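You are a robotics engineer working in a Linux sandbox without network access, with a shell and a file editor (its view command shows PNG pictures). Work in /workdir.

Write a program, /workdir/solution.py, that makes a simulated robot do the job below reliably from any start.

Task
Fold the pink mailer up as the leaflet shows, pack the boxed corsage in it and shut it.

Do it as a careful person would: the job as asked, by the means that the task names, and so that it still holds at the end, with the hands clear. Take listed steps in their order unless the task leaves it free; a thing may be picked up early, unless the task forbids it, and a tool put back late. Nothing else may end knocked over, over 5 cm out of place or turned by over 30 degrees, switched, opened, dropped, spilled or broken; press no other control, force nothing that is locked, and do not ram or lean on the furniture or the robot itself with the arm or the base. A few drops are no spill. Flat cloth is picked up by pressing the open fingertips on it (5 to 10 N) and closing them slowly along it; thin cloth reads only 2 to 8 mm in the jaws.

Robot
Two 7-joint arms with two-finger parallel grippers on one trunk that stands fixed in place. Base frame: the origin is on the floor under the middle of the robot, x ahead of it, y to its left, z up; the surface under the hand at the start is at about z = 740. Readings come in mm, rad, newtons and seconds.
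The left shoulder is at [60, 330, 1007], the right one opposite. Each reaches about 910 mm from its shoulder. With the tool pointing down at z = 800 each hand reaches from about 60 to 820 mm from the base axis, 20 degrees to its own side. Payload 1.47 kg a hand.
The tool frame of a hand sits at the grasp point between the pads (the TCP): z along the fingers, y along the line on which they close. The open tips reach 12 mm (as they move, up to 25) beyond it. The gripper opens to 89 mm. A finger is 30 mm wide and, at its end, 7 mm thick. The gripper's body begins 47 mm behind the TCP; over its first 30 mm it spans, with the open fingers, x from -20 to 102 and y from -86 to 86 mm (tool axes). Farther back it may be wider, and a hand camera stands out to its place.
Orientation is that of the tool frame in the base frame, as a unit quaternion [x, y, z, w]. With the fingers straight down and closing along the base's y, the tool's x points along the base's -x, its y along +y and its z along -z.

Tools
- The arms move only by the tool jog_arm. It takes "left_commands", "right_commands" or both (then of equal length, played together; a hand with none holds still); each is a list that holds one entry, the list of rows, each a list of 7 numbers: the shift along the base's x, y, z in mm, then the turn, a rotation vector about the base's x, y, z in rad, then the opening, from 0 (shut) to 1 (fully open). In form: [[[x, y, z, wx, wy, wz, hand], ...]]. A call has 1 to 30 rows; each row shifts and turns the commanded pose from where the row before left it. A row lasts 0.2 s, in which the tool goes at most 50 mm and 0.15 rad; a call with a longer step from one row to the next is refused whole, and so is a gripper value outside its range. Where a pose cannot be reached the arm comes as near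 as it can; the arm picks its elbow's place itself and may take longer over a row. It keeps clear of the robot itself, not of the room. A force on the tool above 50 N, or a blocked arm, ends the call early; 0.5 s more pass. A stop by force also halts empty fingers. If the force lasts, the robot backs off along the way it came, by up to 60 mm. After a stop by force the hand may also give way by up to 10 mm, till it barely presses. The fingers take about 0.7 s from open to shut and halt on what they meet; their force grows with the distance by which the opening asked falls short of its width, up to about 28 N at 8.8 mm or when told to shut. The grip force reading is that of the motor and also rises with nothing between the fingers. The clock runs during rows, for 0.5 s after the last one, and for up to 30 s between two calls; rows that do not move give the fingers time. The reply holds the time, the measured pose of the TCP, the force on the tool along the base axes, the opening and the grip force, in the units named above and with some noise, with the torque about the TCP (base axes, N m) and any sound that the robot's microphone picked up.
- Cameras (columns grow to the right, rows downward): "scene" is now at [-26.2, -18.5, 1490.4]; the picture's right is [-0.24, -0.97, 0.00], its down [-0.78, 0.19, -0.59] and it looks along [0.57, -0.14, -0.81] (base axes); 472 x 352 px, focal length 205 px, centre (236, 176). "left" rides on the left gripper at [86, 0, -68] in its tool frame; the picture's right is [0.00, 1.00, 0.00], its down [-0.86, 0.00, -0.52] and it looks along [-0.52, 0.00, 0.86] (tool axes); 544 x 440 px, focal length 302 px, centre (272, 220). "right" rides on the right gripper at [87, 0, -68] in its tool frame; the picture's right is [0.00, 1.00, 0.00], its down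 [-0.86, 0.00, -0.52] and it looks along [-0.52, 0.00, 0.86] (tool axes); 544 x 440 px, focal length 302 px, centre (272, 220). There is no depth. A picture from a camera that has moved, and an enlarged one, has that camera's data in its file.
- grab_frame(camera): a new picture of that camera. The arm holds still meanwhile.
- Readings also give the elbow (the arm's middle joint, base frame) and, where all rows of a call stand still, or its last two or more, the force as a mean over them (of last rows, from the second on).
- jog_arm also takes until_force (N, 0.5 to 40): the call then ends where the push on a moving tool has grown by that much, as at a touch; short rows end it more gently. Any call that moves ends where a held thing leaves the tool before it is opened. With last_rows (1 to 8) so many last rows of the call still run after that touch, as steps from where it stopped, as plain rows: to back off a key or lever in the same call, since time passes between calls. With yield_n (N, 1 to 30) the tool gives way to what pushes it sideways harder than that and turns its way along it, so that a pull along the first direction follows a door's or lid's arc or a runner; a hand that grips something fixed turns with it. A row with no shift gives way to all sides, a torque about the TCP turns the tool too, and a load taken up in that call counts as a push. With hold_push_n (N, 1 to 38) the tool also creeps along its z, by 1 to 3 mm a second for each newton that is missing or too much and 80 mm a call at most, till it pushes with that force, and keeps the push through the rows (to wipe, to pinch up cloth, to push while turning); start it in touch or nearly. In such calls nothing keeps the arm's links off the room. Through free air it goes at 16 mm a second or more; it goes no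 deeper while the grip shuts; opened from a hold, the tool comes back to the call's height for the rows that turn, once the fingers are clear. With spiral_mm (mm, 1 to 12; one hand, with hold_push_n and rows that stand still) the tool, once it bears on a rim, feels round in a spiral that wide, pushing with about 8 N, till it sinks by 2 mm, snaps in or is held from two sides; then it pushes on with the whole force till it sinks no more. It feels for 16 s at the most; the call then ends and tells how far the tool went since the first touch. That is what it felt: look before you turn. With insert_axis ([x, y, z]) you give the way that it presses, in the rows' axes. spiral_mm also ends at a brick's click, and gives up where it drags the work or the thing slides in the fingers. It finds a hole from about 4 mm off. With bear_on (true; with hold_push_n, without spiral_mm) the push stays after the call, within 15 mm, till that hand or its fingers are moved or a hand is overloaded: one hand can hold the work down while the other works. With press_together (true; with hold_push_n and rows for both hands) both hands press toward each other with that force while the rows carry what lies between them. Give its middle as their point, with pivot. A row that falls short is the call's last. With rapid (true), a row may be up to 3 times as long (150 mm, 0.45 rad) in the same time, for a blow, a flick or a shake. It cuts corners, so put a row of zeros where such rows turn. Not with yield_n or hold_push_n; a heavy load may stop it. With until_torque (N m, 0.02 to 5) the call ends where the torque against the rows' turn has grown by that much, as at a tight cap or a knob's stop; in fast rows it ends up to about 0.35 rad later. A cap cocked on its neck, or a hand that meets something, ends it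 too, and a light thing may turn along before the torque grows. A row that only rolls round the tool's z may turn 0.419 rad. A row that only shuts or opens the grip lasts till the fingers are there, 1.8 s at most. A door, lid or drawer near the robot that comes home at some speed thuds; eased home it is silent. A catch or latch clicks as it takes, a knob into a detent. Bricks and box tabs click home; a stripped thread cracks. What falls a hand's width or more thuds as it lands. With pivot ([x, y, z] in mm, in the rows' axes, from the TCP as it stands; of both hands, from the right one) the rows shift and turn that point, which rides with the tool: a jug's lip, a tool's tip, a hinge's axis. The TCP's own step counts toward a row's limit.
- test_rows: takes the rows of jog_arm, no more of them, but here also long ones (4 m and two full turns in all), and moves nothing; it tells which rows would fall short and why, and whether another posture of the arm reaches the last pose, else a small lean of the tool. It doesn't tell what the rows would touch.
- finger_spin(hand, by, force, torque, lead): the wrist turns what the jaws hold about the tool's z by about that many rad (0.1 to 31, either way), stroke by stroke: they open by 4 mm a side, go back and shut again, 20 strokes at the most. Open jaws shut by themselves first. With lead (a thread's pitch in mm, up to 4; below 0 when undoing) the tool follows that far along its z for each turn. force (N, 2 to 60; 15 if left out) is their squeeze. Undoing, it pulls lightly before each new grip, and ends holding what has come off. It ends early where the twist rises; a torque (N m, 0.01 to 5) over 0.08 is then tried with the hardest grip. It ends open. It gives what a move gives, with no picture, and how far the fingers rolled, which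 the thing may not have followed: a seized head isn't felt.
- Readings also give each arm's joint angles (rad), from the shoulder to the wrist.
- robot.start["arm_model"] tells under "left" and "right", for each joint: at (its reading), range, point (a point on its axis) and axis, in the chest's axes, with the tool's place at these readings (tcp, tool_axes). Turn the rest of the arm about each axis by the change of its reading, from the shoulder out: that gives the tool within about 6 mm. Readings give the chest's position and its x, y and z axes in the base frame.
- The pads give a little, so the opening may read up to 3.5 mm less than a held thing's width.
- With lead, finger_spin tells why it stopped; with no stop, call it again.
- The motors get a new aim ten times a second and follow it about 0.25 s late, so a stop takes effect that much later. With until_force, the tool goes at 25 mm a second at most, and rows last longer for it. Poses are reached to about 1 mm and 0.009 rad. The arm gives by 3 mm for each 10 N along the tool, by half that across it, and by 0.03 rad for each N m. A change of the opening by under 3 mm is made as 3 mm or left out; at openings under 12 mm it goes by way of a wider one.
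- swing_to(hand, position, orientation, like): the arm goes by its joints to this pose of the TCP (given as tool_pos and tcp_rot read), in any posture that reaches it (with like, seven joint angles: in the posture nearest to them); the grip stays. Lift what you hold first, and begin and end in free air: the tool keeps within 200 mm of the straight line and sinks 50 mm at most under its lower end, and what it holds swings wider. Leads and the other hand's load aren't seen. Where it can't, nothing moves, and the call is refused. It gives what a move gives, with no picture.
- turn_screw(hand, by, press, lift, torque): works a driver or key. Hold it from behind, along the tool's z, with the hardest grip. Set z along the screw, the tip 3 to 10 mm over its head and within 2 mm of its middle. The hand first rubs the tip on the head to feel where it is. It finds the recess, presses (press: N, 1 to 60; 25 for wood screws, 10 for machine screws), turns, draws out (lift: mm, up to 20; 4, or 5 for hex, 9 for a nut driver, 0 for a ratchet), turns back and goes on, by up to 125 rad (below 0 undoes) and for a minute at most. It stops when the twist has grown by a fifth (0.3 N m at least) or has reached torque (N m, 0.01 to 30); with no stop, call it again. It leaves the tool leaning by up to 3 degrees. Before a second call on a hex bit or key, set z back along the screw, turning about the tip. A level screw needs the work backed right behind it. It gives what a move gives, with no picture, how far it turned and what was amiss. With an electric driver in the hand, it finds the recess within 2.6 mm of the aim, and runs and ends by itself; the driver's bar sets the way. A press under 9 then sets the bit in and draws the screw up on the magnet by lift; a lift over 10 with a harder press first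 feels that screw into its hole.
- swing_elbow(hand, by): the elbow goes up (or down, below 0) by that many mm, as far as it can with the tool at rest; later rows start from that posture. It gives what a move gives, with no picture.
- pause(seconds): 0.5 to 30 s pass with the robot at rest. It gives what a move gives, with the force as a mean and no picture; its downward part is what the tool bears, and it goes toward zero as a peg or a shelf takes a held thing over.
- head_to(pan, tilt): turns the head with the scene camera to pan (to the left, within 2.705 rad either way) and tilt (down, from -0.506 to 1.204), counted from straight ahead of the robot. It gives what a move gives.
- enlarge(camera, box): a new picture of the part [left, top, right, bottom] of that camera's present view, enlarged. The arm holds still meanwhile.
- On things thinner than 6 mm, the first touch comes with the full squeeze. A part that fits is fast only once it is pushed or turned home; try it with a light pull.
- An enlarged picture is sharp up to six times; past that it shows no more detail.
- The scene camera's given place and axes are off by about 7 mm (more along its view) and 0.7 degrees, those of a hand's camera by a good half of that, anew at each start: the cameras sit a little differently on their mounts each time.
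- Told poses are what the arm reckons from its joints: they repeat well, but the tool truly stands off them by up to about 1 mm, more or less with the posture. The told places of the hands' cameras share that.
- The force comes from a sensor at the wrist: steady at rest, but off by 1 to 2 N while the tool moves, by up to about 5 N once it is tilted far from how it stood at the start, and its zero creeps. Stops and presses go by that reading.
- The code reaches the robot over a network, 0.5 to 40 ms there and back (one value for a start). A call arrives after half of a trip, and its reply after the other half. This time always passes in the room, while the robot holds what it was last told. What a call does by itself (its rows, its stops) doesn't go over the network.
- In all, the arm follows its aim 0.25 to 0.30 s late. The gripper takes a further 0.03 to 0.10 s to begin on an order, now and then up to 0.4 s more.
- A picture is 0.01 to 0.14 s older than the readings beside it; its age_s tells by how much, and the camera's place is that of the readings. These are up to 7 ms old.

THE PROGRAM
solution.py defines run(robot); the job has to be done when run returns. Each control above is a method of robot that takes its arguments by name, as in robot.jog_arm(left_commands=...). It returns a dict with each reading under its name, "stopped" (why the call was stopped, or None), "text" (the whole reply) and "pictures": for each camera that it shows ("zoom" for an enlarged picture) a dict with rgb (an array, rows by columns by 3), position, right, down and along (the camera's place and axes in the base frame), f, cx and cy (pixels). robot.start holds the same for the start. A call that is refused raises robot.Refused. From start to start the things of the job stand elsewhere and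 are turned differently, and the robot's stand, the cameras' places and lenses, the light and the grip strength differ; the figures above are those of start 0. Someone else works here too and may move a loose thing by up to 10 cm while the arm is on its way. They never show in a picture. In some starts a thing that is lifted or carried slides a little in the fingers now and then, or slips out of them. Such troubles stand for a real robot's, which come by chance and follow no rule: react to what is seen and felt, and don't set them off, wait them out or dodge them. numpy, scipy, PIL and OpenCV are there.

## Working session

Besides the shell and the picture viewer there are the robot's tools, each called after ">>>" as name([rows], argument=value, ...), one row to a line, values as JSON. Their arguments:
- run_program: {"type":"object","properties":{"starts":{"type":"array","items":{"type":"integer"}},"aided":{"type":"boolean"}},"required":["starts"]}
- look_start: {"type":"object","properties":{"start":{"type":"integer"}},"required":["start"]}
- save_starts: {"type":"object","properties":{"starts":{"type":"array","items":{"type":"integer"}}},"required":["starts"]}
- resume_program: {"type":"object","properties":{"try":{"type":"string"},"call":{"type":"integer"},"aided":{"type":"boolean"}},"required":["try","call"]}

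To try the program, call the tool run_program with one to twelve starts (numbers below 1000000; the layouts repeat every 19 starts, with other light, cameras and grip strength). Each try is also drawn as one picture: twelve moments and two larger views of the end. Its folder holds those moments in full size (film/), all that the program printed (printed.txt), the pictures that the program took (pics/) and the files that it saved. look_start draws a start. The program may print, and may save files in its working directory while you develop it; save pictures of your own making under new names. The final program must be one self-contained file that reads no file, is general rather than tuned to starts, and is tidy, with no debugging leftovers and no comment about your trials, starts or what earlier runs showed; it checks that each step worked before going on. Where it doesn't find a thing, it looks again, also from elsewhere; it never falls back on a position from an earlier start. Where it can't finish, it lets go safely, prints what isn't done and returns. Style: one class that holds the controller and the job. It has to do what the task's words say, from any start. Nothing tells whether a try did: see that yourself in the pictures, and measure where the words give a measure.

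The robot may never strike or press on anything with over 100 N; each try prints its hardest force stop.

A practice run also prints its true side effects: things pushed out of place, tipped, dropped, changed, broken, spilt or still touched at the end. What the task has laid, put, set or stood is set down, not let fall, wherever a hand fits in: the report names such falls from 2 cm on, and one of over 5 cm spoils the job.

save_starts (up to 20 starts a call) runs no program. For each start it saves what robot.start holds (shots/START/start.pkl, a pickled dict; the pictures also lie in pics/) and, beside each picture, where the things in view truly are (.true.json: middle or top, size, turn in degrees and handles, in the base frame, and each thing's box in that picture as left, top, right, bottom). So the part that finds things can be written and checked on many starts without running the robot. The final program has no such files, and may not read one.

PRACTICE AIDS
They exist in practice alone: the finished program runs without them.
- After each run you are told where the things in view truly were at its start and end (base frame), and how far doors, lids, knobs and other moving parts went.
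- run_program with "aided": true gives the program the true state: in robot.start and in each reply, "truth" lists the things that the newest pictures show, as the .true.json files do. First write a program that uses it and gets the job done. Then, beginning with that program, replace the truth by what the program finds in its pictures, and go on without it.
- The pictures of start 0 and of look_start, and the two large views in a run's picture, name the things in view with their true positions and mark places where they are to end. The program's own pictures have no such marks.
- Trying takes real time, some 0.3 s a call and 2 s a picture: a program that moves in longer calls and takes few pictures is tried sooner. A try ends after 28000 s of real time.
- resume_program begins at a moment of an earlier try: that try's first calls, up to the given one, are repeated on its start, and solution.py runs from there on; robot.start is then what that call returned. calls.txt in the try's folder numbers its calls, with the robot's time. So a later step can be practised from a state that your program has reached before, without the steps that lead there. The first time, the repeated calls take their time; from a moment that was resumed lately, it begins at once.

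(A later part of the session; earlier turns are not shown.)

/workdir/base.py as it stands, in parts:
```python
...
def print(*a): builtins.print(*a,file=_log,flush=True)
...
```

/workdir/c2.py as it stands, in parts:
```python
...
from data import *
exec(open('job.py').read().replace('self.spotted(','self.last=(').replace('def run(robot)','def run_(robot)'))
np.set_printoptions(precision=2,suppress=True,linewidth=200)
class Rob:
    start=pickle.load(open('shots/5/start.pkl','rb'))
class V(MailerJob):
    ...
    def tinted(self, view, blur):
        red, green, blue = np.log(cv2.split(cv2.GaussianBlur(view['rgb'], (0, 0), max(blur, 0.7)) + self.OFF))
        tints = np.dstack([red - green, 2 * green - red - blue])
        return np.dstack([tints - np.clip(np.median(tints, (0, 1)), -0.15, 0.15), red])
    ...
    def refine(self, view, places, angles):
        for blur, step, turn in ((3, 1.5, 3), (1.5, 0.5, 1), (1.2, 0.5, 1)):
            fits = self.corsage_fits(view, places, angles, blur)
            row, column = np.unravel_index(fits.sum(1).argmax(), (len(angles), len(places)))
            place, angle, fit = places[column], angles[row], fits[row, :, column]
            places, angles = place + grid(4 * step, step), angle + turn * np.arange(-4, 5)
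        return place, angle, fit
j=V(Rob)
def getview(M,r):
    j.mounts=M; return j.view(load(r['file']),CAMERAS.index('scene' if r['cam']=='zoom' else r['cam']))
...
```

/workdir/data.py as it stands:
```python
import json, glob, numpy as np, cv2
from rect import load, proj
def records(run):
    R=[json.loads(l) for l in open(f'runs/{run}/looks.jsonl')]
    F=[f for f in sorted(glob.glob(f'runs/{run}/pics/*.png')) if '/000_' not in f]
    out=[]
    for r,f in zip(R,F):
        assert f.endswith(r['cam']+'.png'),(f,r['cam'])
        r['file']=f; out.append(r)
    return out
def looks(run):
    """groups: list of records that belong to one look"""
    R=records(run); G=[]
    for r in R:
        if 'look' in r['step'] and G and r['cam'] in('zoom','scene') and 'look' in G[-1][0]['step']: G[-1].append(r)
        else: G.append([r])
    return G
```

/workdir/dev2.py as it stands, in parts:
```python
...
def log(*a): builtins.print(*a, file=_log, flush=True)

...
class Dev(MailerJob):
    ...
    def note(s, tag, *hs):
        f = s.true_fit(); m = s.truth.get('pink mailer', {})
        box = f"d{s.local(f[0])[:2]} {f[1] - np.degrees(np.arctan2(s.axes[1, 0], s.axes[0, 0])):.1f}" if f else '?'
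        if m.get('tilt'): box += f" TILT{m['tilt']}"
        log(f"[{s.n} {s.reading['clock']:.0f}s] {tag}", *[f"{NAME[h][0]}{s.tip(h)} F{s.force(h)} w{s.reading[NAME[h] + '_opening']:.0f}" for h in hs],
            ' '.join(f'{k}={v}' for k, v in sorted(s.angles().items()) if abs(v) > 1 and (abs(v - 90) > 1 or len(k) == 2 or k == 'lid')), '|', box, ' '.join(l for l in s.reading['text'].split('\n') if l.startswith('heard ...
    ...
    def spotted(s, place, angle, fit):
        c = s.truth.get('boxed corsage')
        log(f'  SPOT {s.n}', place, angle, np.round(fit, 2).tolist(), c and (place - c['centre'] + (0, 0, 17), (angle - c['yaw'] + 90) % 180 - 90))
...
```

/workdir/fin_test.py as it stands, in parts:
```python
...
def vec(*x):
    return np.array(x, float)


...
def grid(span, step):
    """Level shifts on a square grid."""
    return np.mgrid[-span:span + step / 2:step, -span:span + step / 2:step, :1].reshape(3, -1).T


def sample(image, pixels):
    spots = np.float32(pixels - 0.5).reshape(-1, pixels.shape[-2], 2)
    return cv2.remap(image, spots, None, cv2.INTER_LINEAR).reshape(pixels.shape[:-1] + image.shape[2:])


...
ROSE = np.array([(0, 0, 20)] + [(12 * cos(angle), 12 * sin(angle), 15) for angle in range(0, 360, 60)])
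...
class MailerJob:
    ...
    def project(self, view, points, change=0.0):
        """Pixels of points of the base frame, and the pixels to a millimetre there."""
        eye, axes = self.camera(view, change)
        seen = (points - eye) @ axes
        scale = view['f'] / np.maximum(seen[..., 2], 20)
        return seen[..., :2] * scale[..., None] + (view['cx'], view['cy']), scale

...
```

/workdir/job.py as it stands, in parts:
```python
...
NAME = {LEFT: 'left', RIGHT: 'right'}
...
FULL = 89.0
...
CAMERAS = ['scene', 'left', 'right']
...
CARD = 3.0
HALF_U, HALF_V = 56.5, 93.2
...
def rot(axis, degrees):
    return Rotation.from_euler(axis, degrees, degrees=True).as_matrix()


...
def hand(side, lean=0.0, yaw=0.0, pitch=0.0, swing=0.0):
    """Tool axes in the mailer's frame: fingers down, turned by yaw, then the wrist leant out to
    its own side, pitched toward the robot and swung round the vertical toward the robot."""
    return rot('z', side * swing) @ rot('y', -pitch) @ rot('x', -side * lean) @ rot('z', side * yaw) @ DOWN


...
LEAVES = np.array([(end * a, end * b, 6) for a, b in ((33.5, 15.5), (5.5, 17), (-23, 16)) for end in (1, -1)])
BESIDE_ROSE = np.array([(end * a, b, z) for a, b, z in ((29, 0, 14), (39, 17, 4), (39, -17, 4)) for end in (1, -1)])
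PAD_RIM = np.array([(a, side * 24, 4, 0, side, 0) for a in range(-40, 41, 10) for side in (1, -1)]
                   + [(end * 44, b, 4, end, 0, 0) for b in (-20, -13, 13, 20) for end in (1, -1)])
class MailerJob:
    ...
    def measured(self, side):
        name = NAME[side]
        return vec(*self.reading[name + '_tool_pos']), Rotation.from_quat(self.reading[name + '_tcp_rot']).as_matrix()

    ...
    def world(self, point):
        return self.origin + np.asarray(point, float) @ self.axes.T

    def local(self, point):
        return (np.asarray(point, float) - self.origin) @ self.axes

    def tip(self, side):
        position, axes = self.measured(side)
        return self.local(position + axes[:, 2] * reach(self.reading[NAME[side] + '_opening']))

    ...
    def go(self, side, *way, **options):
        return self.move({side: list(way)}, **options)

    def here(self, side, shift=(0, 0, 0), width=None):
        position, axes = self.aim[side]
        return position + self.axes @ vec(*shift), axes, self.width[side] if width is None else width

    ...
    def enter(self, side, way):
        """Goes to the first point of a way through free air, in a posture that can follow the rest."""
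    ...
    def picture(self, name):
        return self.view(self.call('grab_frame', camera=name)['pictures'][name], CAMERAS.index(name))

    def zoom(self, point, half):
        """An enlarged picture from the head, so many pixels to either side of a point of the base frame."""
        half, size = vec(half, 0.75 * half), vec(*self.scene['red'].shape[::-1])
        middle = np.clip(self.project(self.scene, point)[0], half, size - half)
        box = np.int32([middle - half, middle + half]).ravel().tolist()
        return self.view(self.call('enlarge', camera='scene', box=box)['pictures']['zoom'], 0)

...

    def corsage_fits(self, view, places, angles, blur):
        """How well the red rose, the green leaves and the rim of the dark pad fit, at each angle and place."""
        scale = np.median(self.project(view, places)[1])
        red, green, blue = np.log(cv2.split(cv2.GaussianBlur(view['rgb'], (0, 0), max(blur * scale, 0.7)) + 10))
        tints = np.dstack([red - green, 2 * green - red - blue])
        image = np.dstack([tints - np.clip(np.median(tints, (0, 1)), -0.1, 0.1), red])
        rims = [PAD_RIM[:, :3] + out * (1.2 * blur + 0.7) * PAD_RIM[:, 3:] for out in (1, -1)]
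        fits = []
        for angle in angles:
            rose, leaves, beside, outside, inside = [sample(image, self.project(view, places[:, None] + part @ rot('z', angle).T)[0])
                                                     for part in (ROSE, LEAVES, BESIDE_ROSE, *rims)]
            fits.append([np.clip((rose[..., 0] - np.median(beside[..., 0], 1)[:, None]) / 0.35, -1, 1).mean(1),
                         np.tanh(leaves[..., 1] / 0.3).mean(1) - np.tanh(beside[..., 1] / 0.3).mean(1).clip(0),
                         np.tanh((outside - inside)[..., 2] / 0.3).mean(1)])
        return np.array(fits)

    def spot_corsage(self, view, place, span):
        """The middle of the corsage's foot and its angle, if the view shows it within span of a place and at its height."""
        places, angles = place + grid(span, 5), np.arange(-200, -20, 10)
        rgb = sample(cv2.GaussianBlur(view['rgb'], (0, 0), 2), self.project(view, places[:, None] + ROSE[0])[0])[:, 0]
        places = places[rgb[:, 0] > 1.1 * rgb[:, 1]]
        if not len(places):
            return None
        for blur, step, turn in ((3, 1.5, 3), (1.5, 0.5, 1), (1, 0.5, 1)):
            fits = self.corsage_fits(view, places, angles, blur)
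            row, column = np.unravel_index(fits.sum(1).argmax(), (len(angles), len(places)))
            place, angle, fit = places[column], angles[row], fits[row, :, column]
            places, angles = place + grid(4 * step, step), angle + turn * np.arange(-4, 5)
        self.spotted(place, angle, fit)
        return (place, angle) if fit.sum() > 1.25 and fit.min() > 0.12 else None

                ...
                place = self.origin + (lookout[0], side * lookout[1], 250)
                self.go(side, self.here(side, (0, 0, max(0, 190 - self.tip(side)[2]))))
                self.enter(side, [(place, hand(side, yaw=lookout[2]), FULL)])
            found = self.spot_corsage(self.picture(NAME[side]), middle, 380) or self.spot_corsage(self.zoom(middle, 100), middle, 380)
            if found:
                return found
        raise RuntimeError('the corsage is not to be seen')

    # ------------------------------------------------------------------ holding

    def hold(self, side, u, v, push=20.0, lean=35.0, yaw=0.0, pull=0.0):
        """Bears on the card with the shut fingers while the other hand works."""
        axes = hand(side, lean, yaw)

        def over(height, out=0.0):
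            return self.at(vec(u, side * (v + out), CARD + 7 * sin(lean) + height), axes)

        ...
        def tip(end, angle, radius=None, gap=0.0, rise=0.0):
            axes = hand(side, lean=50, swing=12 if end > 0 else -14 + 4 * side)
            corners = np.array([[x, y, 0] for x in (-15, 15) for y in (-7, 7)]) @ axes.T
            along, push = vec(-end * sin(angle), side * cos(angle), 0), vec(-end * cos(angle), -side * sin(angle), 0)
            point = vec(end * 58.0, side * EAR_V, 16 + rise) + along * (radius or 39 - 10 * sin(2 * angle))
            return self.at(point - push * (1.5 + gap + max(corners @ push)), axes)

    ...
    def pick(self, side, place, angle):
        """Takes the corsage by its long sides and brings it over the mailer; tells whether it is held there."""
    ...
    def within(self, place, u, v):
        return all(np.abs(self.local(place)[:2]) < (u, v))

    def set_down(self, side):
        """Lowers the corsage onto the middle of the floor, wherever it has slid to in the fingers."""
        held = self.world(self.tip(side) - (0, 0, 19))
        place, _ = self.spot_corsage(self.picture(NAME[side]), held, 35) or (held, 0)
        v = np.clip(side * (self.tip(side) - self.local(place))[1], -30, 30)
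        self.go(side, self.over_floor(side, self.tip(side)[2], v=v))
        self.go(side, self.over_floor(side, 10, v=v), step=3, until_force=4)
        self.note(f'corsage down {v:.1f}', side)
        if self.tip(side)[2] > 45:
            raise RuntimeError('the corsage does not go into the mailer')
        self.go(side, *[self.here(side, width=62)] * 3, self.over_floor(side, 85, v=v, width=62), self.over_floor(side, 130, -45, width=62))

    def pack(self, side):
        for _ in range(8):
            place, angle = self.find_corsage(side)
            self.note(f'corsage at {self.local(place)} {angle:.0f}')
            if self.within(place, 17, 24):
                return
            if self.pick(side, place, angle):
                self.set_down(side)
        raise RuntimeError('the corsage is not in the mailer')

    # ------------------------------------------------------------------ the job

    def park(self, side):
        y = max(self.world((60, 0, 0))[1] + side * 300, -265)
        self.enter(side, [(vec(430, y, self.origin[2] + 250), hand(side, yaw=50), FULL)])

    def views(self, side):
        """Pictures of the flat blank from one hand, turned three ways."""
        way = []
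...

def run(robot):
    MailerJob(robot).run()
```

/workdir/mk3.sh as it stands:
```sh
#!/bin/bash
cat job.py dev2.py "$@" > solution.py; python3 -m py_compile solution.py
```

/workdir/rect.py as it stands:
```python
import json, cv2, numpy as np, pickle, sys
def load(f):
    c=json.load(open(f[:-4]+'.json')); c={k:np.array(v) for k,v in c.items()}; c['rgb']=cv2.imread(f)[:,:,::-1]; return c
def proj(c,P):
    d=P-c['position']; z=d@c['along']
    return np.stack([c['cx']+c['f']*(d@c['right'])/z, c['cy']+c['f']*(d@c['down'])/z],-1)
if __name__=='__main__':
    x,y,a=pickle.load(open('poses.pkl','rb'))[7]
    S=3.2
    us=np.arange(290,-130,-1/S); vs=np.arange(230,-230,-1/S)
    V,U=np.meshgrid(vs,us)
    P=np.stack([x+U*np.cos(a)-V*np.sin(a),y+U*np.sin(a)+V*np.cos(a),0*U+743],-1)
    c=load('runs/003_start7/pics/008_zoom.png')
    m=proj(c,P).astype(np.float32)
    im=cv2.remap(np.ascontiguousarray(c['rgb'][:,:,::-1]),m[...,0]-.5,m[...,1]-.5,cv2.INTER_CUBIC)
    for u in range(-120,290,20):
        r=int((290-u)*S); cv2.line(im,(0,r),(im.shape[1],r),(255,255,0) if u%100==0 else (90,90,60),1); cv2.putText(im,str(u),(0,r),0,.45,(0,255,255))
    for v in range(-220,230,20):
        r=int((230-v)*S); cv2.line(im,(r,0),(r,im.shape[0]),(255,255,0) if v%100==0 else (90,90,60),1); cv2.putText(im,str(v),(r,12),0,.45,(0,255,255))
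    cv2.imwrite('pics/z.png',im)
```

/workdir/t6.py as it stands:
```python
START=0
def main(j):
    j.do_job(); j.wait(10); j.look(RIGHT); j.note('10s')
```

```bash
cd /workdir && cat > c3.py <<'E'
from c2 import *
D=pickle.load(open('cors2.pkl','rb'))+[d for d in pickle.load(open('cors.pkl','rb')) if d[2]['cam'] in('right','zoom')][::3]
j.K,j.OFF,j.M=(.15,.15,.15),5,1.5
out=[]
for run,M,r in D[int(sys.argv[1])::2]:
    v=getview(M,r); c=r['corsage']; P=vec(*c['centre'])-(0,0,17)
    places=vec(520,-50,P[2])+grid(380,5)
    red=sample(j.tinted(v,2),j.project(v,places[:,None]+ROSE[0])[0])[:,0,0]
    places=places[(red>0.05)&(np.linalg.norm(places-P,axis=1)>40)]
    t=j.refine(v,P+grid(20,5),np.arange(-200,-20,10))
    if len(places):
        f=j.refine(v,places,np.arange(-200,-20,10))
        out.append((r['file'],r['cam'],np.linalg.norm(t[0]-P),abs((t[1]-c['yaw']+90)%180-90),t[2],np.linalg.norm(f[0]-P),f[2],len(places)))
pickle.dump(out,open(f'o{sys.argv[1]}.pkl','wb'))
E
export OMP_NUM_THREADS=1; time (python3 c3.py 0 & python3 c3.py 1; wait); python3 - <<'E'
import pickle,numpy as np
np.set_printoptions(precision=2,suppress=True)
O=pickle.load(open('/workdir/o0.pkl','rb'))+pickle.load(open('/workdir/o1.pkl','rb'))
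print(len(O), np.mean([o[7] for o in O]))
F=sorted([o for o in O if o[5]>40],key=lambda o:-(o[6].sum()))
for o in F[:10]: print(o[0],round(o[5]),o[6],o[6].sum().round(2))
print()
F=sorted([o for o in O if o[5]>40],key=lambda o:-(o[6].min()))
for o in F[:8]: print(o[0],round(o[5]),o[6],o[6].sum().round(2))
for th in (1.3,1.4,1.5,1.6,1.7):
    T=[o for o in O if o[4].sum()>th and o[4].min()>0.2]
    print(th,len(T),sum(o[2]>8 or o[3]>10 for o in T), sum(o[6].sum()>th and o[6].min()>0.2 and o[5]>40 for o in O))
E
```

```text
226 3659.929203539823
runs/083_start2/pics/338_right.png 153 [0.71 0.19 0.71] 1.61
runs/081_start24/pics/107_right.png 269 [0.98 0.14 0.45] 1.58
runs/080_start11/pics/104_right.png 280 [0.97 0.15 0.43] 1.55
runs/079_start7/pics/063_zoom.png 392 [0.96 0.17 0.36] 1.48
runs/081_start37/pics/071_zoom.png 364 [ 0.91 -0.04  0.6 ] 1.47
runs/081_start10/pics/366_right.png 335 [0.98 0.02 0.45] 1.45
runs/080_start17/pics/128_right.png 422 [0.73 0.07 0.65] 1.45
runs/081_start10/pics/355_right.png 43 [0.96 0.14 0.35] 1.45
runs/081_start24/pics/146_right.png 56 [0.29 0.4  0.76] 1.45
runs/080_start0/pics/263_zoom.png 228 [0.96 0.13 0.33] 1.42

runs/081_start10/pics/067_right.png 452 [0.53 0.44 0.42] 1.39
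runs/080_start0/pics/125_zoom.png 481 [0.54 0.41 0.4 ] 1.35
runs/083_start1/pics/326_right.png 55 [0.4  0.47 0.54] 1.41
runs/079_start7/pics/055_right.png 388 [0.37 0.4  0.45] 1.21
runs/083_start2/pics/333_right.png 54 [0.47 0.33 0.54] 1.35
runs/081_start10/pics/293_right.png 51 [0.29 0.35 0.31] 0.96
runs/081_start24/pics/146_right.png 56 [0.29 0.4  0.76] 1.45
runs/080_start0/pics/112_zoom.png 482 [0.76 0.31 0.29] 1.35
1.3 79 12 8
1.4 78 12 2
1.5 74 10 0
1.6 71 9 0
1.7 66 5 0
real	0m45.525s
user	1m19.578s
sys	0m10.164s
```

```bash
cd /workdir && cp job.py job_v5.py && python3 - <<'E'
s=open('job.py').read()
a=s.index("    def corsage_fits("); b=s.index("    # ------------------------------------------------------------------ holding")
s=s[:a]+'''    def tints(self, view, places, blur):
        """Redness, greenness and brightness, whatever the light, blurred by so many millimetres at these places."""
        blur = max(blur * np.median(self.project(view, places)[1]), 0.7)
        red, green, blue = np.log(cv2.split(cv2.GaussianBlur(view['rgb'], (0, 0), blur) + 5))
        tints = np.dstack([red - green, 2 * green - red - blue])
        return np.dstack([tints - np.clip(np.median(tints, (0, 1)), -0.15, 0.15), red]) / 0.15

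    def corsage_fits(self, view, places, angles, blur):
        """How well the red rose, the green leaves and the rim of the dark pad fit at each angle and place; 4 at best."""
        image, fits = self.tints(view, places, blur), []
        rims = [PAD_RIM[:, :3] + out * (1.2 * blur + 1.5) * PAD_RIM[:, 3:] for out in (1, -1)]
        for angle in angles:
            rose, leaves, beside, outside, inside = [sample(image, self.project(view, places[:, None] + part @ rot('z', angle).T)[0])
                                                     for part in (ROSE, LEAVES, BESIDE_ROSE, *rims)]
            fits.append([np.tanh(rose[..., 0] - np.median(beside[..., 0], 1)[:, None]).mean(1),
                         np.tanh(leaves[..., 1]).mean(1) - np.tanh(beside[..., 1]).mean(1).clip(0),
                         np.tanh(outside - inside)[..., 2].mean(1)])
        return np.sum(fits, 1) + np.min(fits, 1)

    def spot_corsage(self, view, place, span):
        """The middle of the corsage's foot and its angle, if the view shows it within span of a place and at its height."""
        places, angles, far = place + grid(span, 5), np.arange(-200, -20, 10), span > 100
        red = sample(self.tints(view, places, 3), self.project(view, places[:, None] + ROSE[0])[0])[:, 0, 0]
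        places = places[(red >= min(0.5, red.max())) | (not far)]
        for blur, step, turn in ((3, 1.5, 3), (1.5, 0.5, 1), (1.2, 0.5, 1)):
            fits = self.corsage_fits(view, places, angles, blur)
            row, column = np.unravel_index(fits.argmax(), fits.shape)
            place, angle = places[column], angles[row]
            places, angles = place + grid(4 * step, step), angle + turn * np.arange(-4, 5)
        self.spotted(place, angle, fits.max())
        return (place, angle) if fits.max() > (1.9 if far else 1.55) else None

    def find_corsage(self, side):
        """Looks for the corsage in the mailer and on the table beside it, with the hand's camera and then with the head's."""
        view, beside = self.picture(NAME[side]), self.origin + (100, side * 150, 0)
        found = self.spot_corsage(view, beside, 380)
        if not found and self.within(self.measured(side)[0], HALF_U, HALF_V):
            found = self.spot_corsage(view, self.world((0, 0, CARD)), 40)
        return found or self.spot_corsage(self.zoom(beside, 100), beside, 380)

'''+s[b:]
a=s.index("    def pack("); b=s.index("    # ------------------------------------------------------------------ the job")
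s=s[:a]+'''    def pack(self, side):
        """Looks from above one part of the table after another, till the corsage is seen in the middle of the mailer."""
        for x, y, yaw in 2 * ((20, 300, 0), (120, 330, 50), (-40, 60, 90), (60, 430, 90), (160, 180, 30)):
            self.enter(side, [(self.origin + (x, side * y, 250), hand(side, yaw=yaw), FULL)])
            for _ in range(4):
                found = self.find_corsage(side)
                self.note(f'corsage at {found and self.local(found[0])}')
                if not found:
                    break
                if self.within(found[0], 17, 24):
                    return
                if self.pick(side, *found):
                    self.set_down(side)
            self.go(side, self.here(side, (0, 0, max(0, 200 - self.tip(side)[2]))))
        raise RuntimeError('the corsage is not in the mailer')

'''+s[b:]
open('job.py','w').write(s)
E
cat > c4.py <<'E'
import pickle, sys, time
from data import *
exec(open('job.py').read().replace('self.spotted(','self.last=(').replace('def run(robot)','def run_(robot)'))
np.set_printoptions(precision=2,suppress=True,linewidth=200)
class Rob:
    start=pickle.load(open('shots/5/start.pkl','rb'))
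j=MailerJob(Rob)
def getview(M,r):
    j.mounts=M; return j.view(load(r['file']),CAMERAS.index('scene' if r['cam']=='zoom' else r['cam']))
D=pickle.load(open('cors2.pkl','rb'))+[d for d in pickle.load(open('cors.pkl','rb')) if d[2]['cam'] in('right','zoom')][1::3]
out=[]
for run,M,r in D[int(sys.argv[1])::2]:
    v=getview(M,r); c=r['corsage']; P=vec(*c['centre'])-(0,0,17); o=[r['file'],r['cam'],r['step']]
    for p,sp in ((vec(520,-50,P[2]),380),(P+(7,-3,0),40),(P+(60,-45,0),40),(P+(0,90,0),40)):
        j.spot_corsage(v,p,sp); t=j.last
        o.append((np.linalg.norm(t[0]-P),abs((t[1]-c['yaw']+90)%180-90),t[2]))
    out.append(o)
pickle.dump(out,open(f'o{sys.argv[1]}.pkl','wb'))
E
export OMP_NUM_THREADS=1; time (python3 c4.py 0 & python3 c4.py 1; wait); python3 - <<'E'
import pickle,numpy as np
np.set_printoptions(precision=2,suppress=True)
O=pickle.load(open('/workdir/o0.pkl','rb'))+pickle.load(open('/workdir/o1.pkl','rb'))
A=np.array([o[3:] for o in O]); print(A.shape)
ok=(A[...,0]<10)&(A[...,1]<12)
print('global: found ok',(ok[:,0]&(A[:,0,2]>1.9)).sum(),'of local ok',(ok[:,1]&(A[:,1,2]>1.9)).sum())
for k in range(4):
    print(k,'wrong top',[(round(A[i,k,0]),round(A[i,k,1]),round(A[i,k,2],2),O[i][1]) for i in np.argsort(-A[:,k,2]*~ok[:,k])[:7]])
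for o in O:
    if 'pack' in o[2] and o[1]=='right': print(o[0][5:],o[2][-2],np.array(o[3:5]).ravel())
E
```

```text
(226, 4, 3)
global: found ok 59 of local ok 62
0 wrong top [(13, 80, np.float64(2.32), 'right'), (53, 7, np.float64(1.98), 'right'), (7, 52, np.float64(1.92), 'right'), (10, 2, np.float64(1.92), 'right'), (21, 70, np.float64(1.92), 'right'), (4, 53, np.float64(1.91), 'right'), (9, 56, np.float64(1.87), 'right')]
1 wrong top [(13, 79, np.float64(2.42), 'right'), (13, 80, np.float64(2.32), 'right'), (5, 60, np.float64(2.0), 'right'), (12, 47, np.float64(1.92), 'right'), (21, 70, np.float64(1.92), 'right'), (10, 2, np.float64(1.9), 'right'), (8, 69, np.float64(1.9), 'right')]
2 wrong top [(16, 34, np.float64(1.98), 'right'), (17, 36, np.float64(1.95), 'right'), (19, 67, np.float64(1.9), 'zoom'), (20, 47, np.float64(1.89), 'right'), (19, 66, np.float64(1.88), 'zoom'), (17, 35, np.float64(1.86), 'right'), (18, 66, np.float64(1.85), 'zoom')]
3 wrong top [(56, 3, np.float64(1.83), 'right'), (54, 4, np.float64(1.82), 'right'), (128, 34, np.float64(1.49), 'zoom'), (66, 8, np.float64(1.49), 'right'), (48, 22, np.float64(1.4), 'right'), (100, 50, np.float64(1.31), 'zoom'), (106, 17, np.float64(1.28), 'zoom')]
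083_start1/pics/311_right.png find_corsage [28.2  27.    1.43 28.2  27.    1.43]
083_start1/pics/317_right.png find_corsage [2.5  1.   2.26 2.5  1.   2.26]
083_start1/pics/322_right.png stays [2.5  2.   2.89 2.5  2.   2.89]
083_start1/pics/330_right.png find_corsage [1.41 0.   3.19 1.41 0.   3.19]
083_start2/pics/327_right.png stays [2.12 2.   3.13 2.12 2.   3.13]
083_start2/pics/333_right.png set_down [4.27 1.   1.89 4.27 1.   1.89]
083_start3/pics/321_right.png find_corsage [6.67 2.   1.86 6.67 2.   1.86]
083_start3/pics/326_right.png find_corsage [1.8  0.   3.11 1.8  0.   3.11]
083_start3/pics/332_right.png stays [3.16 1.   2.27 3.16 1.   2.27]
083_start4/pics/310_right.png find_corsage [ 3.04 76.    1.46  3.04 76.    1.46]
083_start4/pics/315_right.png find_corsage [2.24 0.   3.08 2.24 0.   3.08]
083_start4/pics/320_right.png find_corsage [3.64 1.   2.66 3.64 1.   2.66]
081_start10/pics/338_right.png find_corsage [1.41 1.   3.2  3.2  4.   3.17]
081_start10/pics/349_right.png find_corsage [ 4.5   4.    2.34  7.62 64.    1.86]
081_start24/pics/355_right.png find_corsage [53.11  7.    1.98  1.8   2.    2.42]
080_start11/pics/333_right.png look [2.55 1.   2.62 2.55 1.   2.62]
083_start1/pics/320_right.png stays [1.5  1.   3.28 1.5  1.   3.28]
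083_start1/pics/326_right.png set_down [55.61  3.    1.83  7.76 69.    1.9 ]
083_start2/pics/319_right.png find_corsage [ 9.22  8.    1.34 24.13 68.    1.19]
083_start2/pics/324_right.png find_corsage [3.2  2.   2.32 3.2  2.   2.32]
083_start2/pics/329_right.png stays [1.12 3.   2.81 1.8  4.   2.81]
083_start2/pics/338_right.png find_corsage [3.91 2.   2.3  3.91 2.   2.3 ]
083_start3/pics/330_right.png stays [0.71 2.   3.05 0.71 2.   3.05]
083_start3/pics/334_right.png find_corsage [0.71 1.   3.11 0.71 1.   3.11]
083_start4/pics/318_right.png stays [3.35 2.   2.79 3.35 2.   2.79]
083_start4/pics/324_right.png stays [2.12 1.   2.46 2.12 1.   2.46]
081_start14/pics/343_right.png find_corsage [3.2  3.   2.57 2.92 3.   2.58]
081_start37/pics/349_right.png find_corsage [2.92 2.   2.99 2.92 2.   2.99]
real	0m57.238s
user	1m43.803s
sys	0m8.305s
```

```bash
cd /workdir && python3 - <<'E'
s=open('job.py').read()
a=s.index("    def spot_corsage("); b=s.index("    # ------------------------------------------------------------------ holding")
s=s[:a]+'''    def spot_corsage(self, view, place, span, angle=-110, swing=90):
        """The middle of the corsage's foot and its angle, if the view shows it within span of a place and at its height."""
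        far = span > 100
        places, angles = place + grid(span, 5 if far else 2.5), np.arange(angle - swing, angle + swing, 10 if far else 5)
        red = sample(self.tints(view, places, 3), self.project(view, places[:, None] + ROSE[0])[0])[:, 0, 0]
        places = places[(red >= min(0.5, red.max())) | (not far)]
        for blur, step, turn in ((3 if far else 1.8, 1.5, 3), (1.5, 0.5, 1), (1.2, 0.5, 1)):
            fits = self.corsage_fits(view, places, angles, blur)
            row, column = np.unravel_index(fits.argmax(), fits.shape)
            place, angle = places[column], angles[row]
            places, angles = place + grid(4 * step, step), angle + turn * np.arange(-4, 5)
        self.spotted(place, angle, fits.max())
        return (place, angle) if fits.max() > (2.0 if far else 1.6) else None

    def find_corsage(self, side):
        """Looks for the corsage in the mailer, if the hand is over that, and on the table beside it."""
        view, beside = self.picture(NAME[side]), self.origin + (100, side * 150, 0)
        packed = self.within(self.measured(side)[0], HALF_U, HALF_V) and self.spot_corsage(view, self.world((0, 0, CARD)), 35)
        return packed or self.spot_corsage(view, beside, 380) or self.spot_corsage(self.zoom(beside, 100), beside, 380)

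'''+s[b:]
s=s.replace("self.spot_corsage(self.picture(NAME[side]), held, 35) or (held, 0)","self.spot_corsage(self.picture(NAME[side]), held, 30, self.heading - 90, 5) or (held, 0)")
open('job.py','w').write(s)
s=open('c4.py').read()
s=s.replace("j.spot_corsage(v,p,sp)","j.spot_corsage(v,p,sp,*((c['yaw'],5) if 'set_down' in r['step'] else ()))").replace("[1::3]","[1::6]+[d for d in pickle.load(open('cors.pkl','rb')) if d[2]['cam']=='right' and 'pack' in d[2]['step']]")
open('c4.py','w').write(s)
E
cat > c5.py <<'E'
import pickle,numpy as np
np.set_printoptions(precision=2,suppress=True)
O=pickle.load(open('/workdir/o0.pkl','rb'))+pickle.load(open('/workdir/o1.pkl','rb'))
A=np.array([o[3:] for o in O]); print(A.shape)
ok=(A[...,0]<10)&(A[...,1]<12)
print('global: found ok',(ok[:,0]&(A[:,0,2]>2)).sum(),'of local ok',(ok[:,1]&(A[:,1,2]>2)).sum())
for k in range(4):
    print(k,'wrong top',[(round(A[i,k,0]),round(A[i,k,1]),round(float(A[i,k,2]),2),O[i][1][0]) for i in np.argsort(-A[:,k,2]*~ok[:,k])[:6]])
for o in sorted(O,key=lambda o:o[0]):
    if 'pack' in o[2] and o[1]=='right' and (o[4][2]<2.4 or o[4][0]>5 or o[3][0]>5): print(o[0][5:],o[2][-2],np.array(o[3:5]).ravel())
E
export OMP_NUM_THREADS=1; time (python3 c4.py 0 & python3 c4.py 1; wait); python3 c5.py
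```

```text
(145, 4, 3)
global: found ok 51 of local ok 56
0 wrong top [(7, 52, 1.92, 'r'), (4, 53, 1.91, 'r'), (9, 56, 1.87, 'r'), (53, 4, 1.83, 'r'), (56, 3, 1.83, 'r'), (496, 89, 1.76, 'z')]
1 wrong top [(9, 12, 2.04, 'r'), (9, 56, 1.87, 'r'), (10, 55, 1.8, 'r'), (28, 0, 1.7, 'r'), (9, 61, 1.52, 'r'), (25, 2, 1.49, 'r')]
2 wrong top [(16, 34, 1.98, 'r'), (17, 36, 1.95, 'r'), (19, 67, 1.9, 'z'), (20, 47, 1.89, 'r'), (19, 66, 1.88, 'z'), (17, 35, 1.86, 'r')]
3 wrong top [(77, 1, 1.58, 'r'), (76, 5, 1.49, 'r'), (103, 51, 1.44, 'z'), (75, 3, 1.42, 'r'), (77, 4, 1.41, 'r'), (78, 3, 1.35, 'r')]
081_start10/pics/349_right.png find_corsage [53.33  4.    1.83  4.5   4.    2.34]
081_start10/pics/355_right.png find_corsage [5.22 1.   2.37 5.22 1.   2.37]
081_start14/pics/348_right.png find_corsage [8.54 1.   2.96 1.   2.   2.92]
081_start24/pics/360_right.png find_corsage [2.24 1.   2.71 6.58 1.   2.82]
083_start1/pics/311_right.png find_corsage [28.2  27.    1.43 24.7   2.    1.49]
083_start1/pics/317_right.png find_corsage [2.5  1.   2.26 2.5  1.   2.26]
083_start1/pics/326_right.png set_down [55.61  3.    1.83  4.61  3.    2.34]
083_start2/pics/319_right.png find_corsage [ 9.22  8.    1.34  8.56 61.    1.52]
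083_start2/pics/324_right.png find_corsage [3.2  2.   2.32 3.2  2.   2.32]
083_start2/pics/333_right.png set_down [54.12  8.    1.72  4.27  2.    1.88]
083_start2/pics/338_right.png find_corsage [3.91 2.   2.3  3.91 2.   2.3 ]
083_start3/pics/321_right.png find_corsage [6.67 2.   1.86 6.67 2.   1.86]
083_start3/pics/332_right.png stays [3.16 1.   2.27 3.16 1.   2.27]
083_start4/pics/310_right.png find_corsage [ 3.04 76.    1.46  6.08 41.    1.46]
real	0m56.889s
user	1m48.164s
sys	0m4.669s
```

```bash
cd /workdir && ./mk3.sh t6.py
```

```text
(no output)
```

>>> run_program(starts=[193,194,196,198], aided=true)

```text
start 193: the program ran to its end; ended at 586 s after 342 calls; force stops 0; side effects: none; picture: runs/084_start193/film.png
truly, at the start (base frame, mm): pink mailer middle [344.0, 89.0, 741.0], turned -97.0 degrees; boxed corsage middle [502.0, -124.0, 757.0], turned 157.0 degrees; pink mailer inside top [348.0, 88.0, 743.0], turned -97.0 degrees; pink mailer right back ear middle [413.0, -36.0, 741.0], turned to 0.0 degrees (shut 90.0, open 0.0); pink mailer right lid wing middle [501.0, -35.0, 741.0], turned to 0.0 degrees (shut 90.0, open 0.0); pink mailer right inner wall middle [320.0, -98.0, 741.0], turned to 0.0 degrees (shut 90.0, open 0.0); pink mailer right wall top middle [324.0, -66.0, 741.0], turned to 0.0 degrees (shut 90.0, open 0.0); pink mailer right outer wall middle [328.0, -33.0, 741.0], turned to -0.0 degrees (shut 90.0, open 0.0); pink mailer left back ear middle [442.0, 192.0, 741.0], turned to 0.0 degrees (shut 90.0, open 0.0); pink mailer left outer wall middle [359.0, 211.0, 741.0], turned to -0.0 degrees (shut 90.0, open 0.0); pink mailer left wall top middle [363.0, 243.0, 741.0], turned to 0.0 degrees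 (shut 90.0, open 0.0); pink mailer left inner wall middle [367.0, 275.0, 741.0], turned to 0.0 degrees (shut 90.0, open 0.0); pink mailer left lid wing middle [527.0, 170.0, 741.0], turned to 0.0 degrees (shut 90.0, open 0.0); pink mailer back wall middle [429.0, 78.0, 741.0], turned to -0.0 degrees (shut 90.0, open 0.0); pink mailer lid middle [513.0, 67.0, 741.0], turned to -0.0 degrees (shut 90.0, open 0.0); pink mailer left front ear middle [274.0, 213.0, 741.0], turned to -0.0 degrees (shut 90.0, open 0.0)
truly, at the end (base frame, mm): pink mailer middle [418.0, 141.0, 741.0], turned -90.0 degrees; pink mailer right wall top middle [418.0, 51.0, 801.0], turned to 86.3 degrees (shut 90.0, open 0.0); pink mailer right outer wall middle [418.0, 47.0, 771.0], turned to 89.5 degrees (shut 90.0, open 0.0); pink mailer right lid wing middle [419.0, 58.0, 776.0], turned to 89.0 degrees (shut 90.0, open 0.0); pink mailer right front ear middle [386.0, 51.0, 770.0], turned to 89.5 degrees (shut 90.0, open 0.0); pink mailer right inner wall middle [418.0, 54.0, 772.0], turned to 93.0 degrees (shut 90.0, open 0.0); pink mailer left wall top middle [418.0, 231.0, 801.0], turned to 87.2 degrees (shut 90.0, open 0.0); pink mailer lid middle [418.0, 141.0, 798.0], turned to 91.5 degrees (shut 90.0, open 0.0); pink mailer left outer wall middle [418.0, 234.0, 771.0], turned to 89.5 degrees (shut 90.0, open 0.0); pink mailer left lid wing middle [419.0, 223.0, 777.0], turned to 89.0 degrees (shut 90.0, open 0.0); pink mailer left inner wall middle [418.0, 227.0, 772.0], turned to 92.1 degrees (shut 90.0, open 0.0); pink mailer front wall middle [361.0, 141.0, 771.0], turned to 89.5 degrees (shut 90.0, open 0.0); pink mailer tuck flap middle [364.0, 141.0, 770.0], turned to 88.0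 degrees (shut 90.0, open 0.0); pink mailer back wall middle [474.0, 141.0, 771.0], turned to 90.9 degrees (shut 90.0, open 0.0)
truly, parts that move: pink mailer right back ear turns from 90 (shut) to 0 (open) degrees: 0 at the start, -1.1 to 156.1 on the way, 89.5 at the end; pink mailer right lid wing turns from 90 (shut) to 0 (open) degrees: 0 at the start, -2.4 to 151.2 on the way, 89 at the end; pink mailer right inner wall turns from 90 (shut) to 0 (open) degrees: 0 at the start, 0 to 130.8 on the way, 93 at the end; pink mailer right wall top turns from 90 (shut) to 0 (open) degrees: 0 at the start, 0 to 94.9 on the way, 86.3 at the end; pink mailer right outer wall turns from 90 (shut) to 0 (open) degrees: -0 at the start, -0.1 to 90.5 on the way, 89.5 at the end; pink mailer left back ear turns from 90 (shut) to 0 (open) degrees: 0 at the start, -3.4 to 157.9 on the way, 89.5 at the end; pink mailer left outer wall turns from 90 (shut) to 0 (open) degrees: -0 at the start, -1.4 to 90.5 on the way, 89.5 at the end; pink mailer left wall top turns from 90 (shut) to 0 (open) degrees: 0 at the start, 0 to 94.8 on the way, 87.2 at the end

start 194: the program ran to its end; ended at 588 s after 354 calls; force stops 0; side effects: mailer left side is still touched; mailer left roll is still touched; picture: runs/084_start194/film.png
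truly, at the start (base frame, mm): pink mailer middle [467.0, 86.0, 741.0], turned -88.0 degrees; boxed corsage middle [622.0, -156.0, 757.0], turned -15.0 degrees; pink mailer inside top [471.0, 87.0, 743.0], turned -88.0 degrees; pink mailer left outer wall middle [461.0, 209.0, 741.0], turned to -0.0 degrees (shut 90.0, open 0.0); pink mailer left front ear middle [377.0, 197.0, 741.0], turned to -0.0 degrees (shut 90.0, open 0.0); pink mailer left wall top middle [460.0, 242.0, 741.0], turned to 0.0 degrees (shut 90.0, open 0.0); pink mailer front wall middle [381.0, 83.0, 741.0], turned to 0.0 degrees (shut 90.0, open 0.0); pink mailer left inner wall middle [459.0, 274.0, 741.0], turned to 0.0 degrees (shut 90.0, open 0.0); pink mailer left back ear middle [546.0, 205.0, 741.0], turned to 0.0 degrees (shut 90.0, open 0.0); pink mailer right inner wall middle [475.0, -102.0, 741.0], turned to 0.0 degrees (shut 90.0, open 0.0); pink mailer back wall middle [553.0, 90.0, 741.0], turned to -0.0 degrees (shut 90.0, open 0.0); pink mailer right wall top middle [473.0, -69.0, 741.0], turned to 0.0 degrees (shut 90.0, open 0.0); pink mailer right outer wall middle [472.0, -37.0, 741.0], turned to -0.0 degrees (shut 90.0, open 0.0); pink mailer right front ear middle [387.0, -32.0, 741.0], turned to -0.0 degrees (shut 90.0, open 0.0); pink mailer left lid wing middle [633.0, 197.0, 741.0], turned to 0.0 degrees (shut 90.0, open 0.0); pink mailer right back ear middle [556.0, -25.0, 741.0], turned to 0.0 degrees (shut 90.0, open 0.0)
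truly, at the end (base frame, mm): pink mailer middle [518.0, 126.0, 741.0], turned -81.0 degrees; boxed corsage middle [504.0, 123.0, 760.0], turned 97.0 degrees; pink mailer inside top [522.0, 127.0, 743.0], turned -81.0 degrees; pink mailer left wall top middle [503.0, 215.0, 801.0], turned to 86.3 degrees (shut 90.0, open 0.0); pink mailer left lid wing middle [508.0, 208.0, 828.0], turned to 88.6 degrees (shut 90.0, open 0.0); pink mailer left outer wall middle [503.0, 218.0, 771.0], turned to 90.0 degrees (shut 90.0, open 0.0); pink mailer left inner wall middle [504.0, 211.0, 772.0], turned to 93.0 degrees (shut 90.0, open 0.0); pink mailer left front ear middle [472.0, 210.0, 770.0], turned to 90.0 degrees (shut 90.0, open 0.0); pink mailer lid middle [538.0, 129.0, 842.0], turned to 40.8 degrees (shut 90.0, open 0.0); pink mailer tuck flap middle [480.0, 120.0, 870.0], turned to 80.0 degrees (shut 90.0, open 0.0); pink mailer front wall middle [462.0, 117.0, 771.0], turned to 89.5 degrees (shut 90.0, open 0.0); pink mailer back wall middle [573.0, 135.0, 771.0], turned to 90.3 degrees (shut 90.0, open 0.0); pink mailer right lid wing middle [534.0, 45.0, 828.0], turned to 87.5 degrees (shut 90.0, open 0.0); pink mailer right wall top middle [532.0, 37.0, 800.0], turned to 93.1 degrees (shut 90.0, open 0.0); pink mailer right inner wall middle [532.0, 41.0, 771.0], turned to 86.2 degrees (shut 90.0, open 0.0); pink mailer right outer wall middle [533.0, 34.0, 771.0], turned to 89.5 degrees (shut 90.0, open 0.0)
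truly, parts that move: pink mailer left outer wall turns from 90 (shut) to 0 (open) degrees: -0 at the start, -0.8 to 90.5 on the way, 90 at the end; pink mailer left front ear turns from 90 (shut) to 0 (open) degrees: -0 at the start, -11.9 to 158.9 on the way, 90 at the end; pink mailer left wall top turns from 90 (shut) to 0 (open) degrees: 0 at the start, 0 to 94.7 on the way, 86.3 at the end; pink mailer front wall turns from 90 (shut) to 0 (open) degrees: 0 at the start, 0 to 140.5 on the way, 89.5 at the end; pink mailer left inner wall turns from 90 (shut) to 0 (open) degrees: 0 at the start, 0 to 134 on the way, 93 at the end; pink mailer left back ear turns from 90 (shut) to 0 (open) degrees: 0 at the start, -3.5 to 156.9 on the way, 90 at the end; pink mailer right inner wall turns from 90 (shut) to 0 (open) degrees: 0 at the start, 0 to 130.6 on the way, 86.2 at the end; pink mailer back wall turns from 90 (shut) to 0 (open) degrees: -0 at the start, -0 to 137 on the way, 90.3 at the end

start 196: the program ran to its end; ended at 539 s after 321 calls; force stops 0; side effects: mailer flap is still touched; picture: runs/084_start196/film.png
truly, at the start (base frame, mm): pink mailer middle [358.0, -1.0, 741.0], turned -65.0 degrees; boxed corsage middle [480.0, -274.0, 757.0], turned 47.0 degrees; pink mailer inside top [362.0, 1.0, 743.0], turned -65.0 degrees; pink mailer right inner wall middle [437.0, -171.0, 741.0], turned to 0.0 degrees (shut 90.0, open 0.0); pink mailer right wall top middle [423.0, -142.0, 741.0], turned to 0.0 degrees (shut 90.0, open 0.0); pink mailer left lid wing middle [470.0, 165.0, 741.0], turned to 0.0 degrees (shut 90.0, open 0.0); pink mailer left back ear middle [387.0, 139.0, 741.0], turned to 0.0 degrees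 (shut 90.0, open 0.0); pink mailer right outer wall middle [409.0, -112.0, 741.0], turned to -0.0 degrees (shut 90.0, open 0.0); pink mailer right front ear middle [329.0, -140.0, 741.0], turned to -0.0 degrees (shut 90.0, open 0.0); pink mailer lid middle [513.0, 71.0, 741.0], turned to -0.0 degrees (shut 90.0, open 0.0); pink mailer back wall middle [436.0, 35.0, 741.0], turned to -0.0 degrees (shut 90.0, open 0.0); pink mailer left outer wall middle [306.0, 111.0, 741.0], turned to -0.0 degrees (shut 90.0, open 0.0); pink mailer left wall top middle [293.0, 141.0, 741.0], turned to 0.0 degrees (shut 90.0, open 0.0); pink mailer tuck flap middle [586.0, 104.0, 741.0], turned to -0.0 degrees (shut 90.0, open 0.0); pink mailer right back ear middle [483.0, -70.0, 741.0], turned to 0.0 degrees (shut 90.0, open 0.0); pink mailer left inner wall middle [279.0, 170.0, 741.0], turned to 0.0 degrees (shut 90.0, open 0.0)
truly, at the end (base frame, mm): pink mailer middle [329.0, -67.0, 832.0], turned -87.0 degrees; boxed corsage middle [360.0, -77.0, 844.0], turned 93.0 degrees; pink mailer inside top [333.0, -67.0, 833.0], turned -87.0 degrees; pink mailer tuck flap middle [420.0, -95.0, 1012.0], turned to 13.4 degrees (shut 90.0, open 0.0); pink mailer lid middle [407.0, -82.0, 934.0], turned to -4.8 degrees (shut 90.0, open 0.0); pink mailer right lid wing middle [390.0, -165.0, 925.0], turned to 87.6 degrees (shut 90.0, open 0.0); pink mailer left lid wing middle [383.0, -2.0, 954.0], turned to 87.9 degrees (shut 90.0, open 0.0); pink mailer back wall middle [390.0, -68.0, 852.0], turned to 90.1 degrees (shut 90.0, open 0.0); pink mailer right wall top middle [342.0, -166.0, 874.0], turned to 88.1 degrees (shut 90.0, open 0.0); pink mailer left wall top middle [335.0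, 12.0, 905.0], turned to 89.3 degrees (shut 90.0, open 0.0); pink mailer right back ear middle [369.0, -158.0, 839.0], turned to 89.5 degrees (shut 90.0, open 0.0); pink mailer right inner wall middle [338.0, -157.0, 846.0], turned to 91.2 degrees (shut 90.0, open 0.0); pink mailer right outer wall middle [338.0, -164.0, 845.0], turned to 89.5 degrees (shut 90.0, open 0.0); pink mailer left inner wall middle [330.0, 13.0, 876.0], turned to 90.1 degrees (shut 90.0, open 0.0); pink mailer front wall middle [278.0, -76.0, 868.0], turned to 90.3 degrees (shut 90.0, open 0.0); pink mailer left outer wall middle [330.0, 20.0, 877.0], turned to 89.5 degrees (shut 90.0, open 0.0)
truly, parts that move: pink mailer right inner wall turns from 90 (shut) to 0 (open) degrees: 0 at the start, 0 to 134 on the way, 91.2 at the end; pink mailer right wall top turns from 90 (shut) to 0 (open) degrees: 0 at the start, 0 to 94.9 on the way, 88.1 at the end; pink mailer left lid wing turns from 90 (shut) to 0 (open) degrees: 0 at the start, -0.7 to 150.8 on the way, 87.9 at the end; pink mailer left back ear turns from 90 (shut) to 0 (open) degrees: 0 at the start, -3.6 to 157.6 on the way, 89.5 at the end; pink mailer right outer wall turns from 90 (shut) to 0 (open) degrees: -0 at the start, -0.1 to 90.6 on the way, 89.5 at the end; pink mailer right front ear turns from 90 (shut) to 0 (open) degrees: -0 at the start, -8.6 to 156.8 on the way, 89.5 at the end; pink mailer lid turns from 90 (shut) to 0 (open) degrees: -0 at the start, -54.2 to 20.9 on the way, -4.8 at the end; pink mailer back wall turns from 90 (shut) to 0 (open) degrees: -0 at the start, -0 to 137.1 on the way, 90.1 at the end

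start 198: the program ran to its end; ended at 525 s after 312 calls; force stops 0; side effects: none; picture: runs/084_start198/film.png
truly, at the start (base frame, mm): pink mailer middle [320.0, 156.0, 741.0], turned -115.0 degrees; boxed corsage middle [490.0, -100.0, 757.0], turned -52.0 degrees; pink mailer inside top [324.0, 155.0, 743.0], turned -115.0 degrees; pink mailer right lid wing middle [432.0, -9.0, 741.0], turned to 0.0 degrees (shut 90.0, open 0.0); pink mailer left inner wall middle [399.0, 327.0, 741.0], turned to 0.0 degrees (shut 90.0, open 0.0); pink mailer left wall top middle [385.0, 298.0, 741.0], turned to 0.0 degrees (shut 90.0, open 0.0); pink mailer left outer wall middle [372.0, 268.0, 741.0], turned to -0.0 degrees (shut 90.0, open 0.0); pink mailer left back ear middle [445.0, 225.0, 741.0], turned to 0.0 degrees (shut 90.0, open 0.0); pink mailer right back ear middle [349.0, 17.0, 741.0], turned to 0.0 degrees (shut 90.0, open 0.0); pink mailer left front ear middle [291.0, 296.0, 741.0], turned to -0.0 degrees (shut 90.0, open 0.0); pink mailer tuck flap middle [548.0, 51.0, 741.0], turned to -0.0 degrees (shut 90.0, open 0.0); pink mailer lid middle [475.0, 85.0, 741.0], turned to -0.0 degrees (shut 90.0, open 0.0); pink mailer left lid wing middle [519.0, 179.0, 741.0], turned to 0.0 degrees (shut 90.0, open 0.0); pink mailer back wall middle [398.0, 120.0, 741.0], turned to -0.0 degrees (shut 90.0, open 0.0); pink mailer right wall top middle [255.0, 15.0, 741.0], turned to 0.0 degrees (shut 90.0, open 0.0); pink mailer right inner wall middle [241.0, -14.0, 741.0], turned to 0.0 degrees (shut 90.0, open 0.0)
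truly, at the end (base frame, mm): pink mailer middle [421.0, 141.0, 741.0], turned -89.0 degrees; boxed corsage middle [413.0, 139.0, 760.0], turned -89.0 degrees; pink mailer right wall top middle [422.0, 50.0, 801.0], turned to 85.9 degrees (shut 90.0, open 0.0); pink mailer right outer wall middle [422.0, 47.0, 771.0], turned to 89.5 degrees (shut 90.0, open 0.0); pink mailer right lid wing middle [423.0, 58.0, 776.0], turned to 89.0 degrees (shut 90.0, open 0.0); pink mailer right inner wall middle [422.0, 54.0, 772.0], turned to 93.4 degrees (shut 90.0, open 0.0); pink mailer right back ear middle [453.0, 51.0, 769.0], turned to 89.5 degrees (shut 90.0, open 0.0); pink mailer left wall top middle [420.0, 231.0, 801.0], turned to 88.2 degrees (shut 90.0, open 0.0); pink mailer lid middle [421.0, 141.0, 798.0], turned to 91.5 degrees (shut 90.0, open 0.0); pink mailer left outer wall middle [420.0, 234.0, 771.0], turned to 89.5 degrees (shut 90.0, open 0.0); pink mailer left lid wing middle [421.0, 223.0, 777.0], turned to 89.0 degrees (shut 90.0, open 0.0); pink mailer left inner wall middle [420.0, 227.0, 772.0], turned to 91.1 degrees (shut 90.0, open 0.0); pink mailer front wall middle [364.0, 140.0, 771.0], turned to 89.4 degrees (shut 90.0, open 0.0); pink mailer tuck flap middle [367.0, 140.0, 770.0], turned to 88.0 degrees (shut 90.0, open 0.0); pink mailer back wall middle [477.0, 141.0, 771.0], turned to 90.9 degrees (shut 90.0, open 0.0); mailer leaflet middle [774.0, 102.0, 873.0], turned -102.0 degrees
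truly, parts that move: pink mailer right lid wing turns from 90 (shut) to 0 (open) degrees: 0 at the start, 0 to 149.9 on the way, 89 at the end; pink mailer left inner wall turns from 90 (shut) to 0 (open) degrees: 0 at the start, 0 to 133.4 on the way, 91.1 at the end; pink mailer left wall top turns from 90 (shut) to 0 (open) degrees: 0 at the start, 0 to 94.8 on the way, 88.2 at the end; pink mailer left outer wall turns from 90 (shut) to 0 (open) degrees: -0 at the start, -0.5 to 90.5 on the way, 89.5 at the end; pink mailer left back ear turns from 90 (shut) to 0 (open) degrees: 0 at the start, -3.6 to 156.3 on the way, 89.5 at the end; pink mailer right back ear turns from 90 (shut) to 0 (open) degrees: 0 at the start, -1.1 to 156.6 on the way, 89.5 at the end; pink mailer left front ear turns from 90 (shut) to 0 (open) degrees: -0 at the start, -10.7 to 158.9 on the way, 89.5 at the end; pink mailer tuck flap turns from 90 (shut) to 0 (open) degrees: -0 at the start, -0 to 109 on the way, 88 at the end
```

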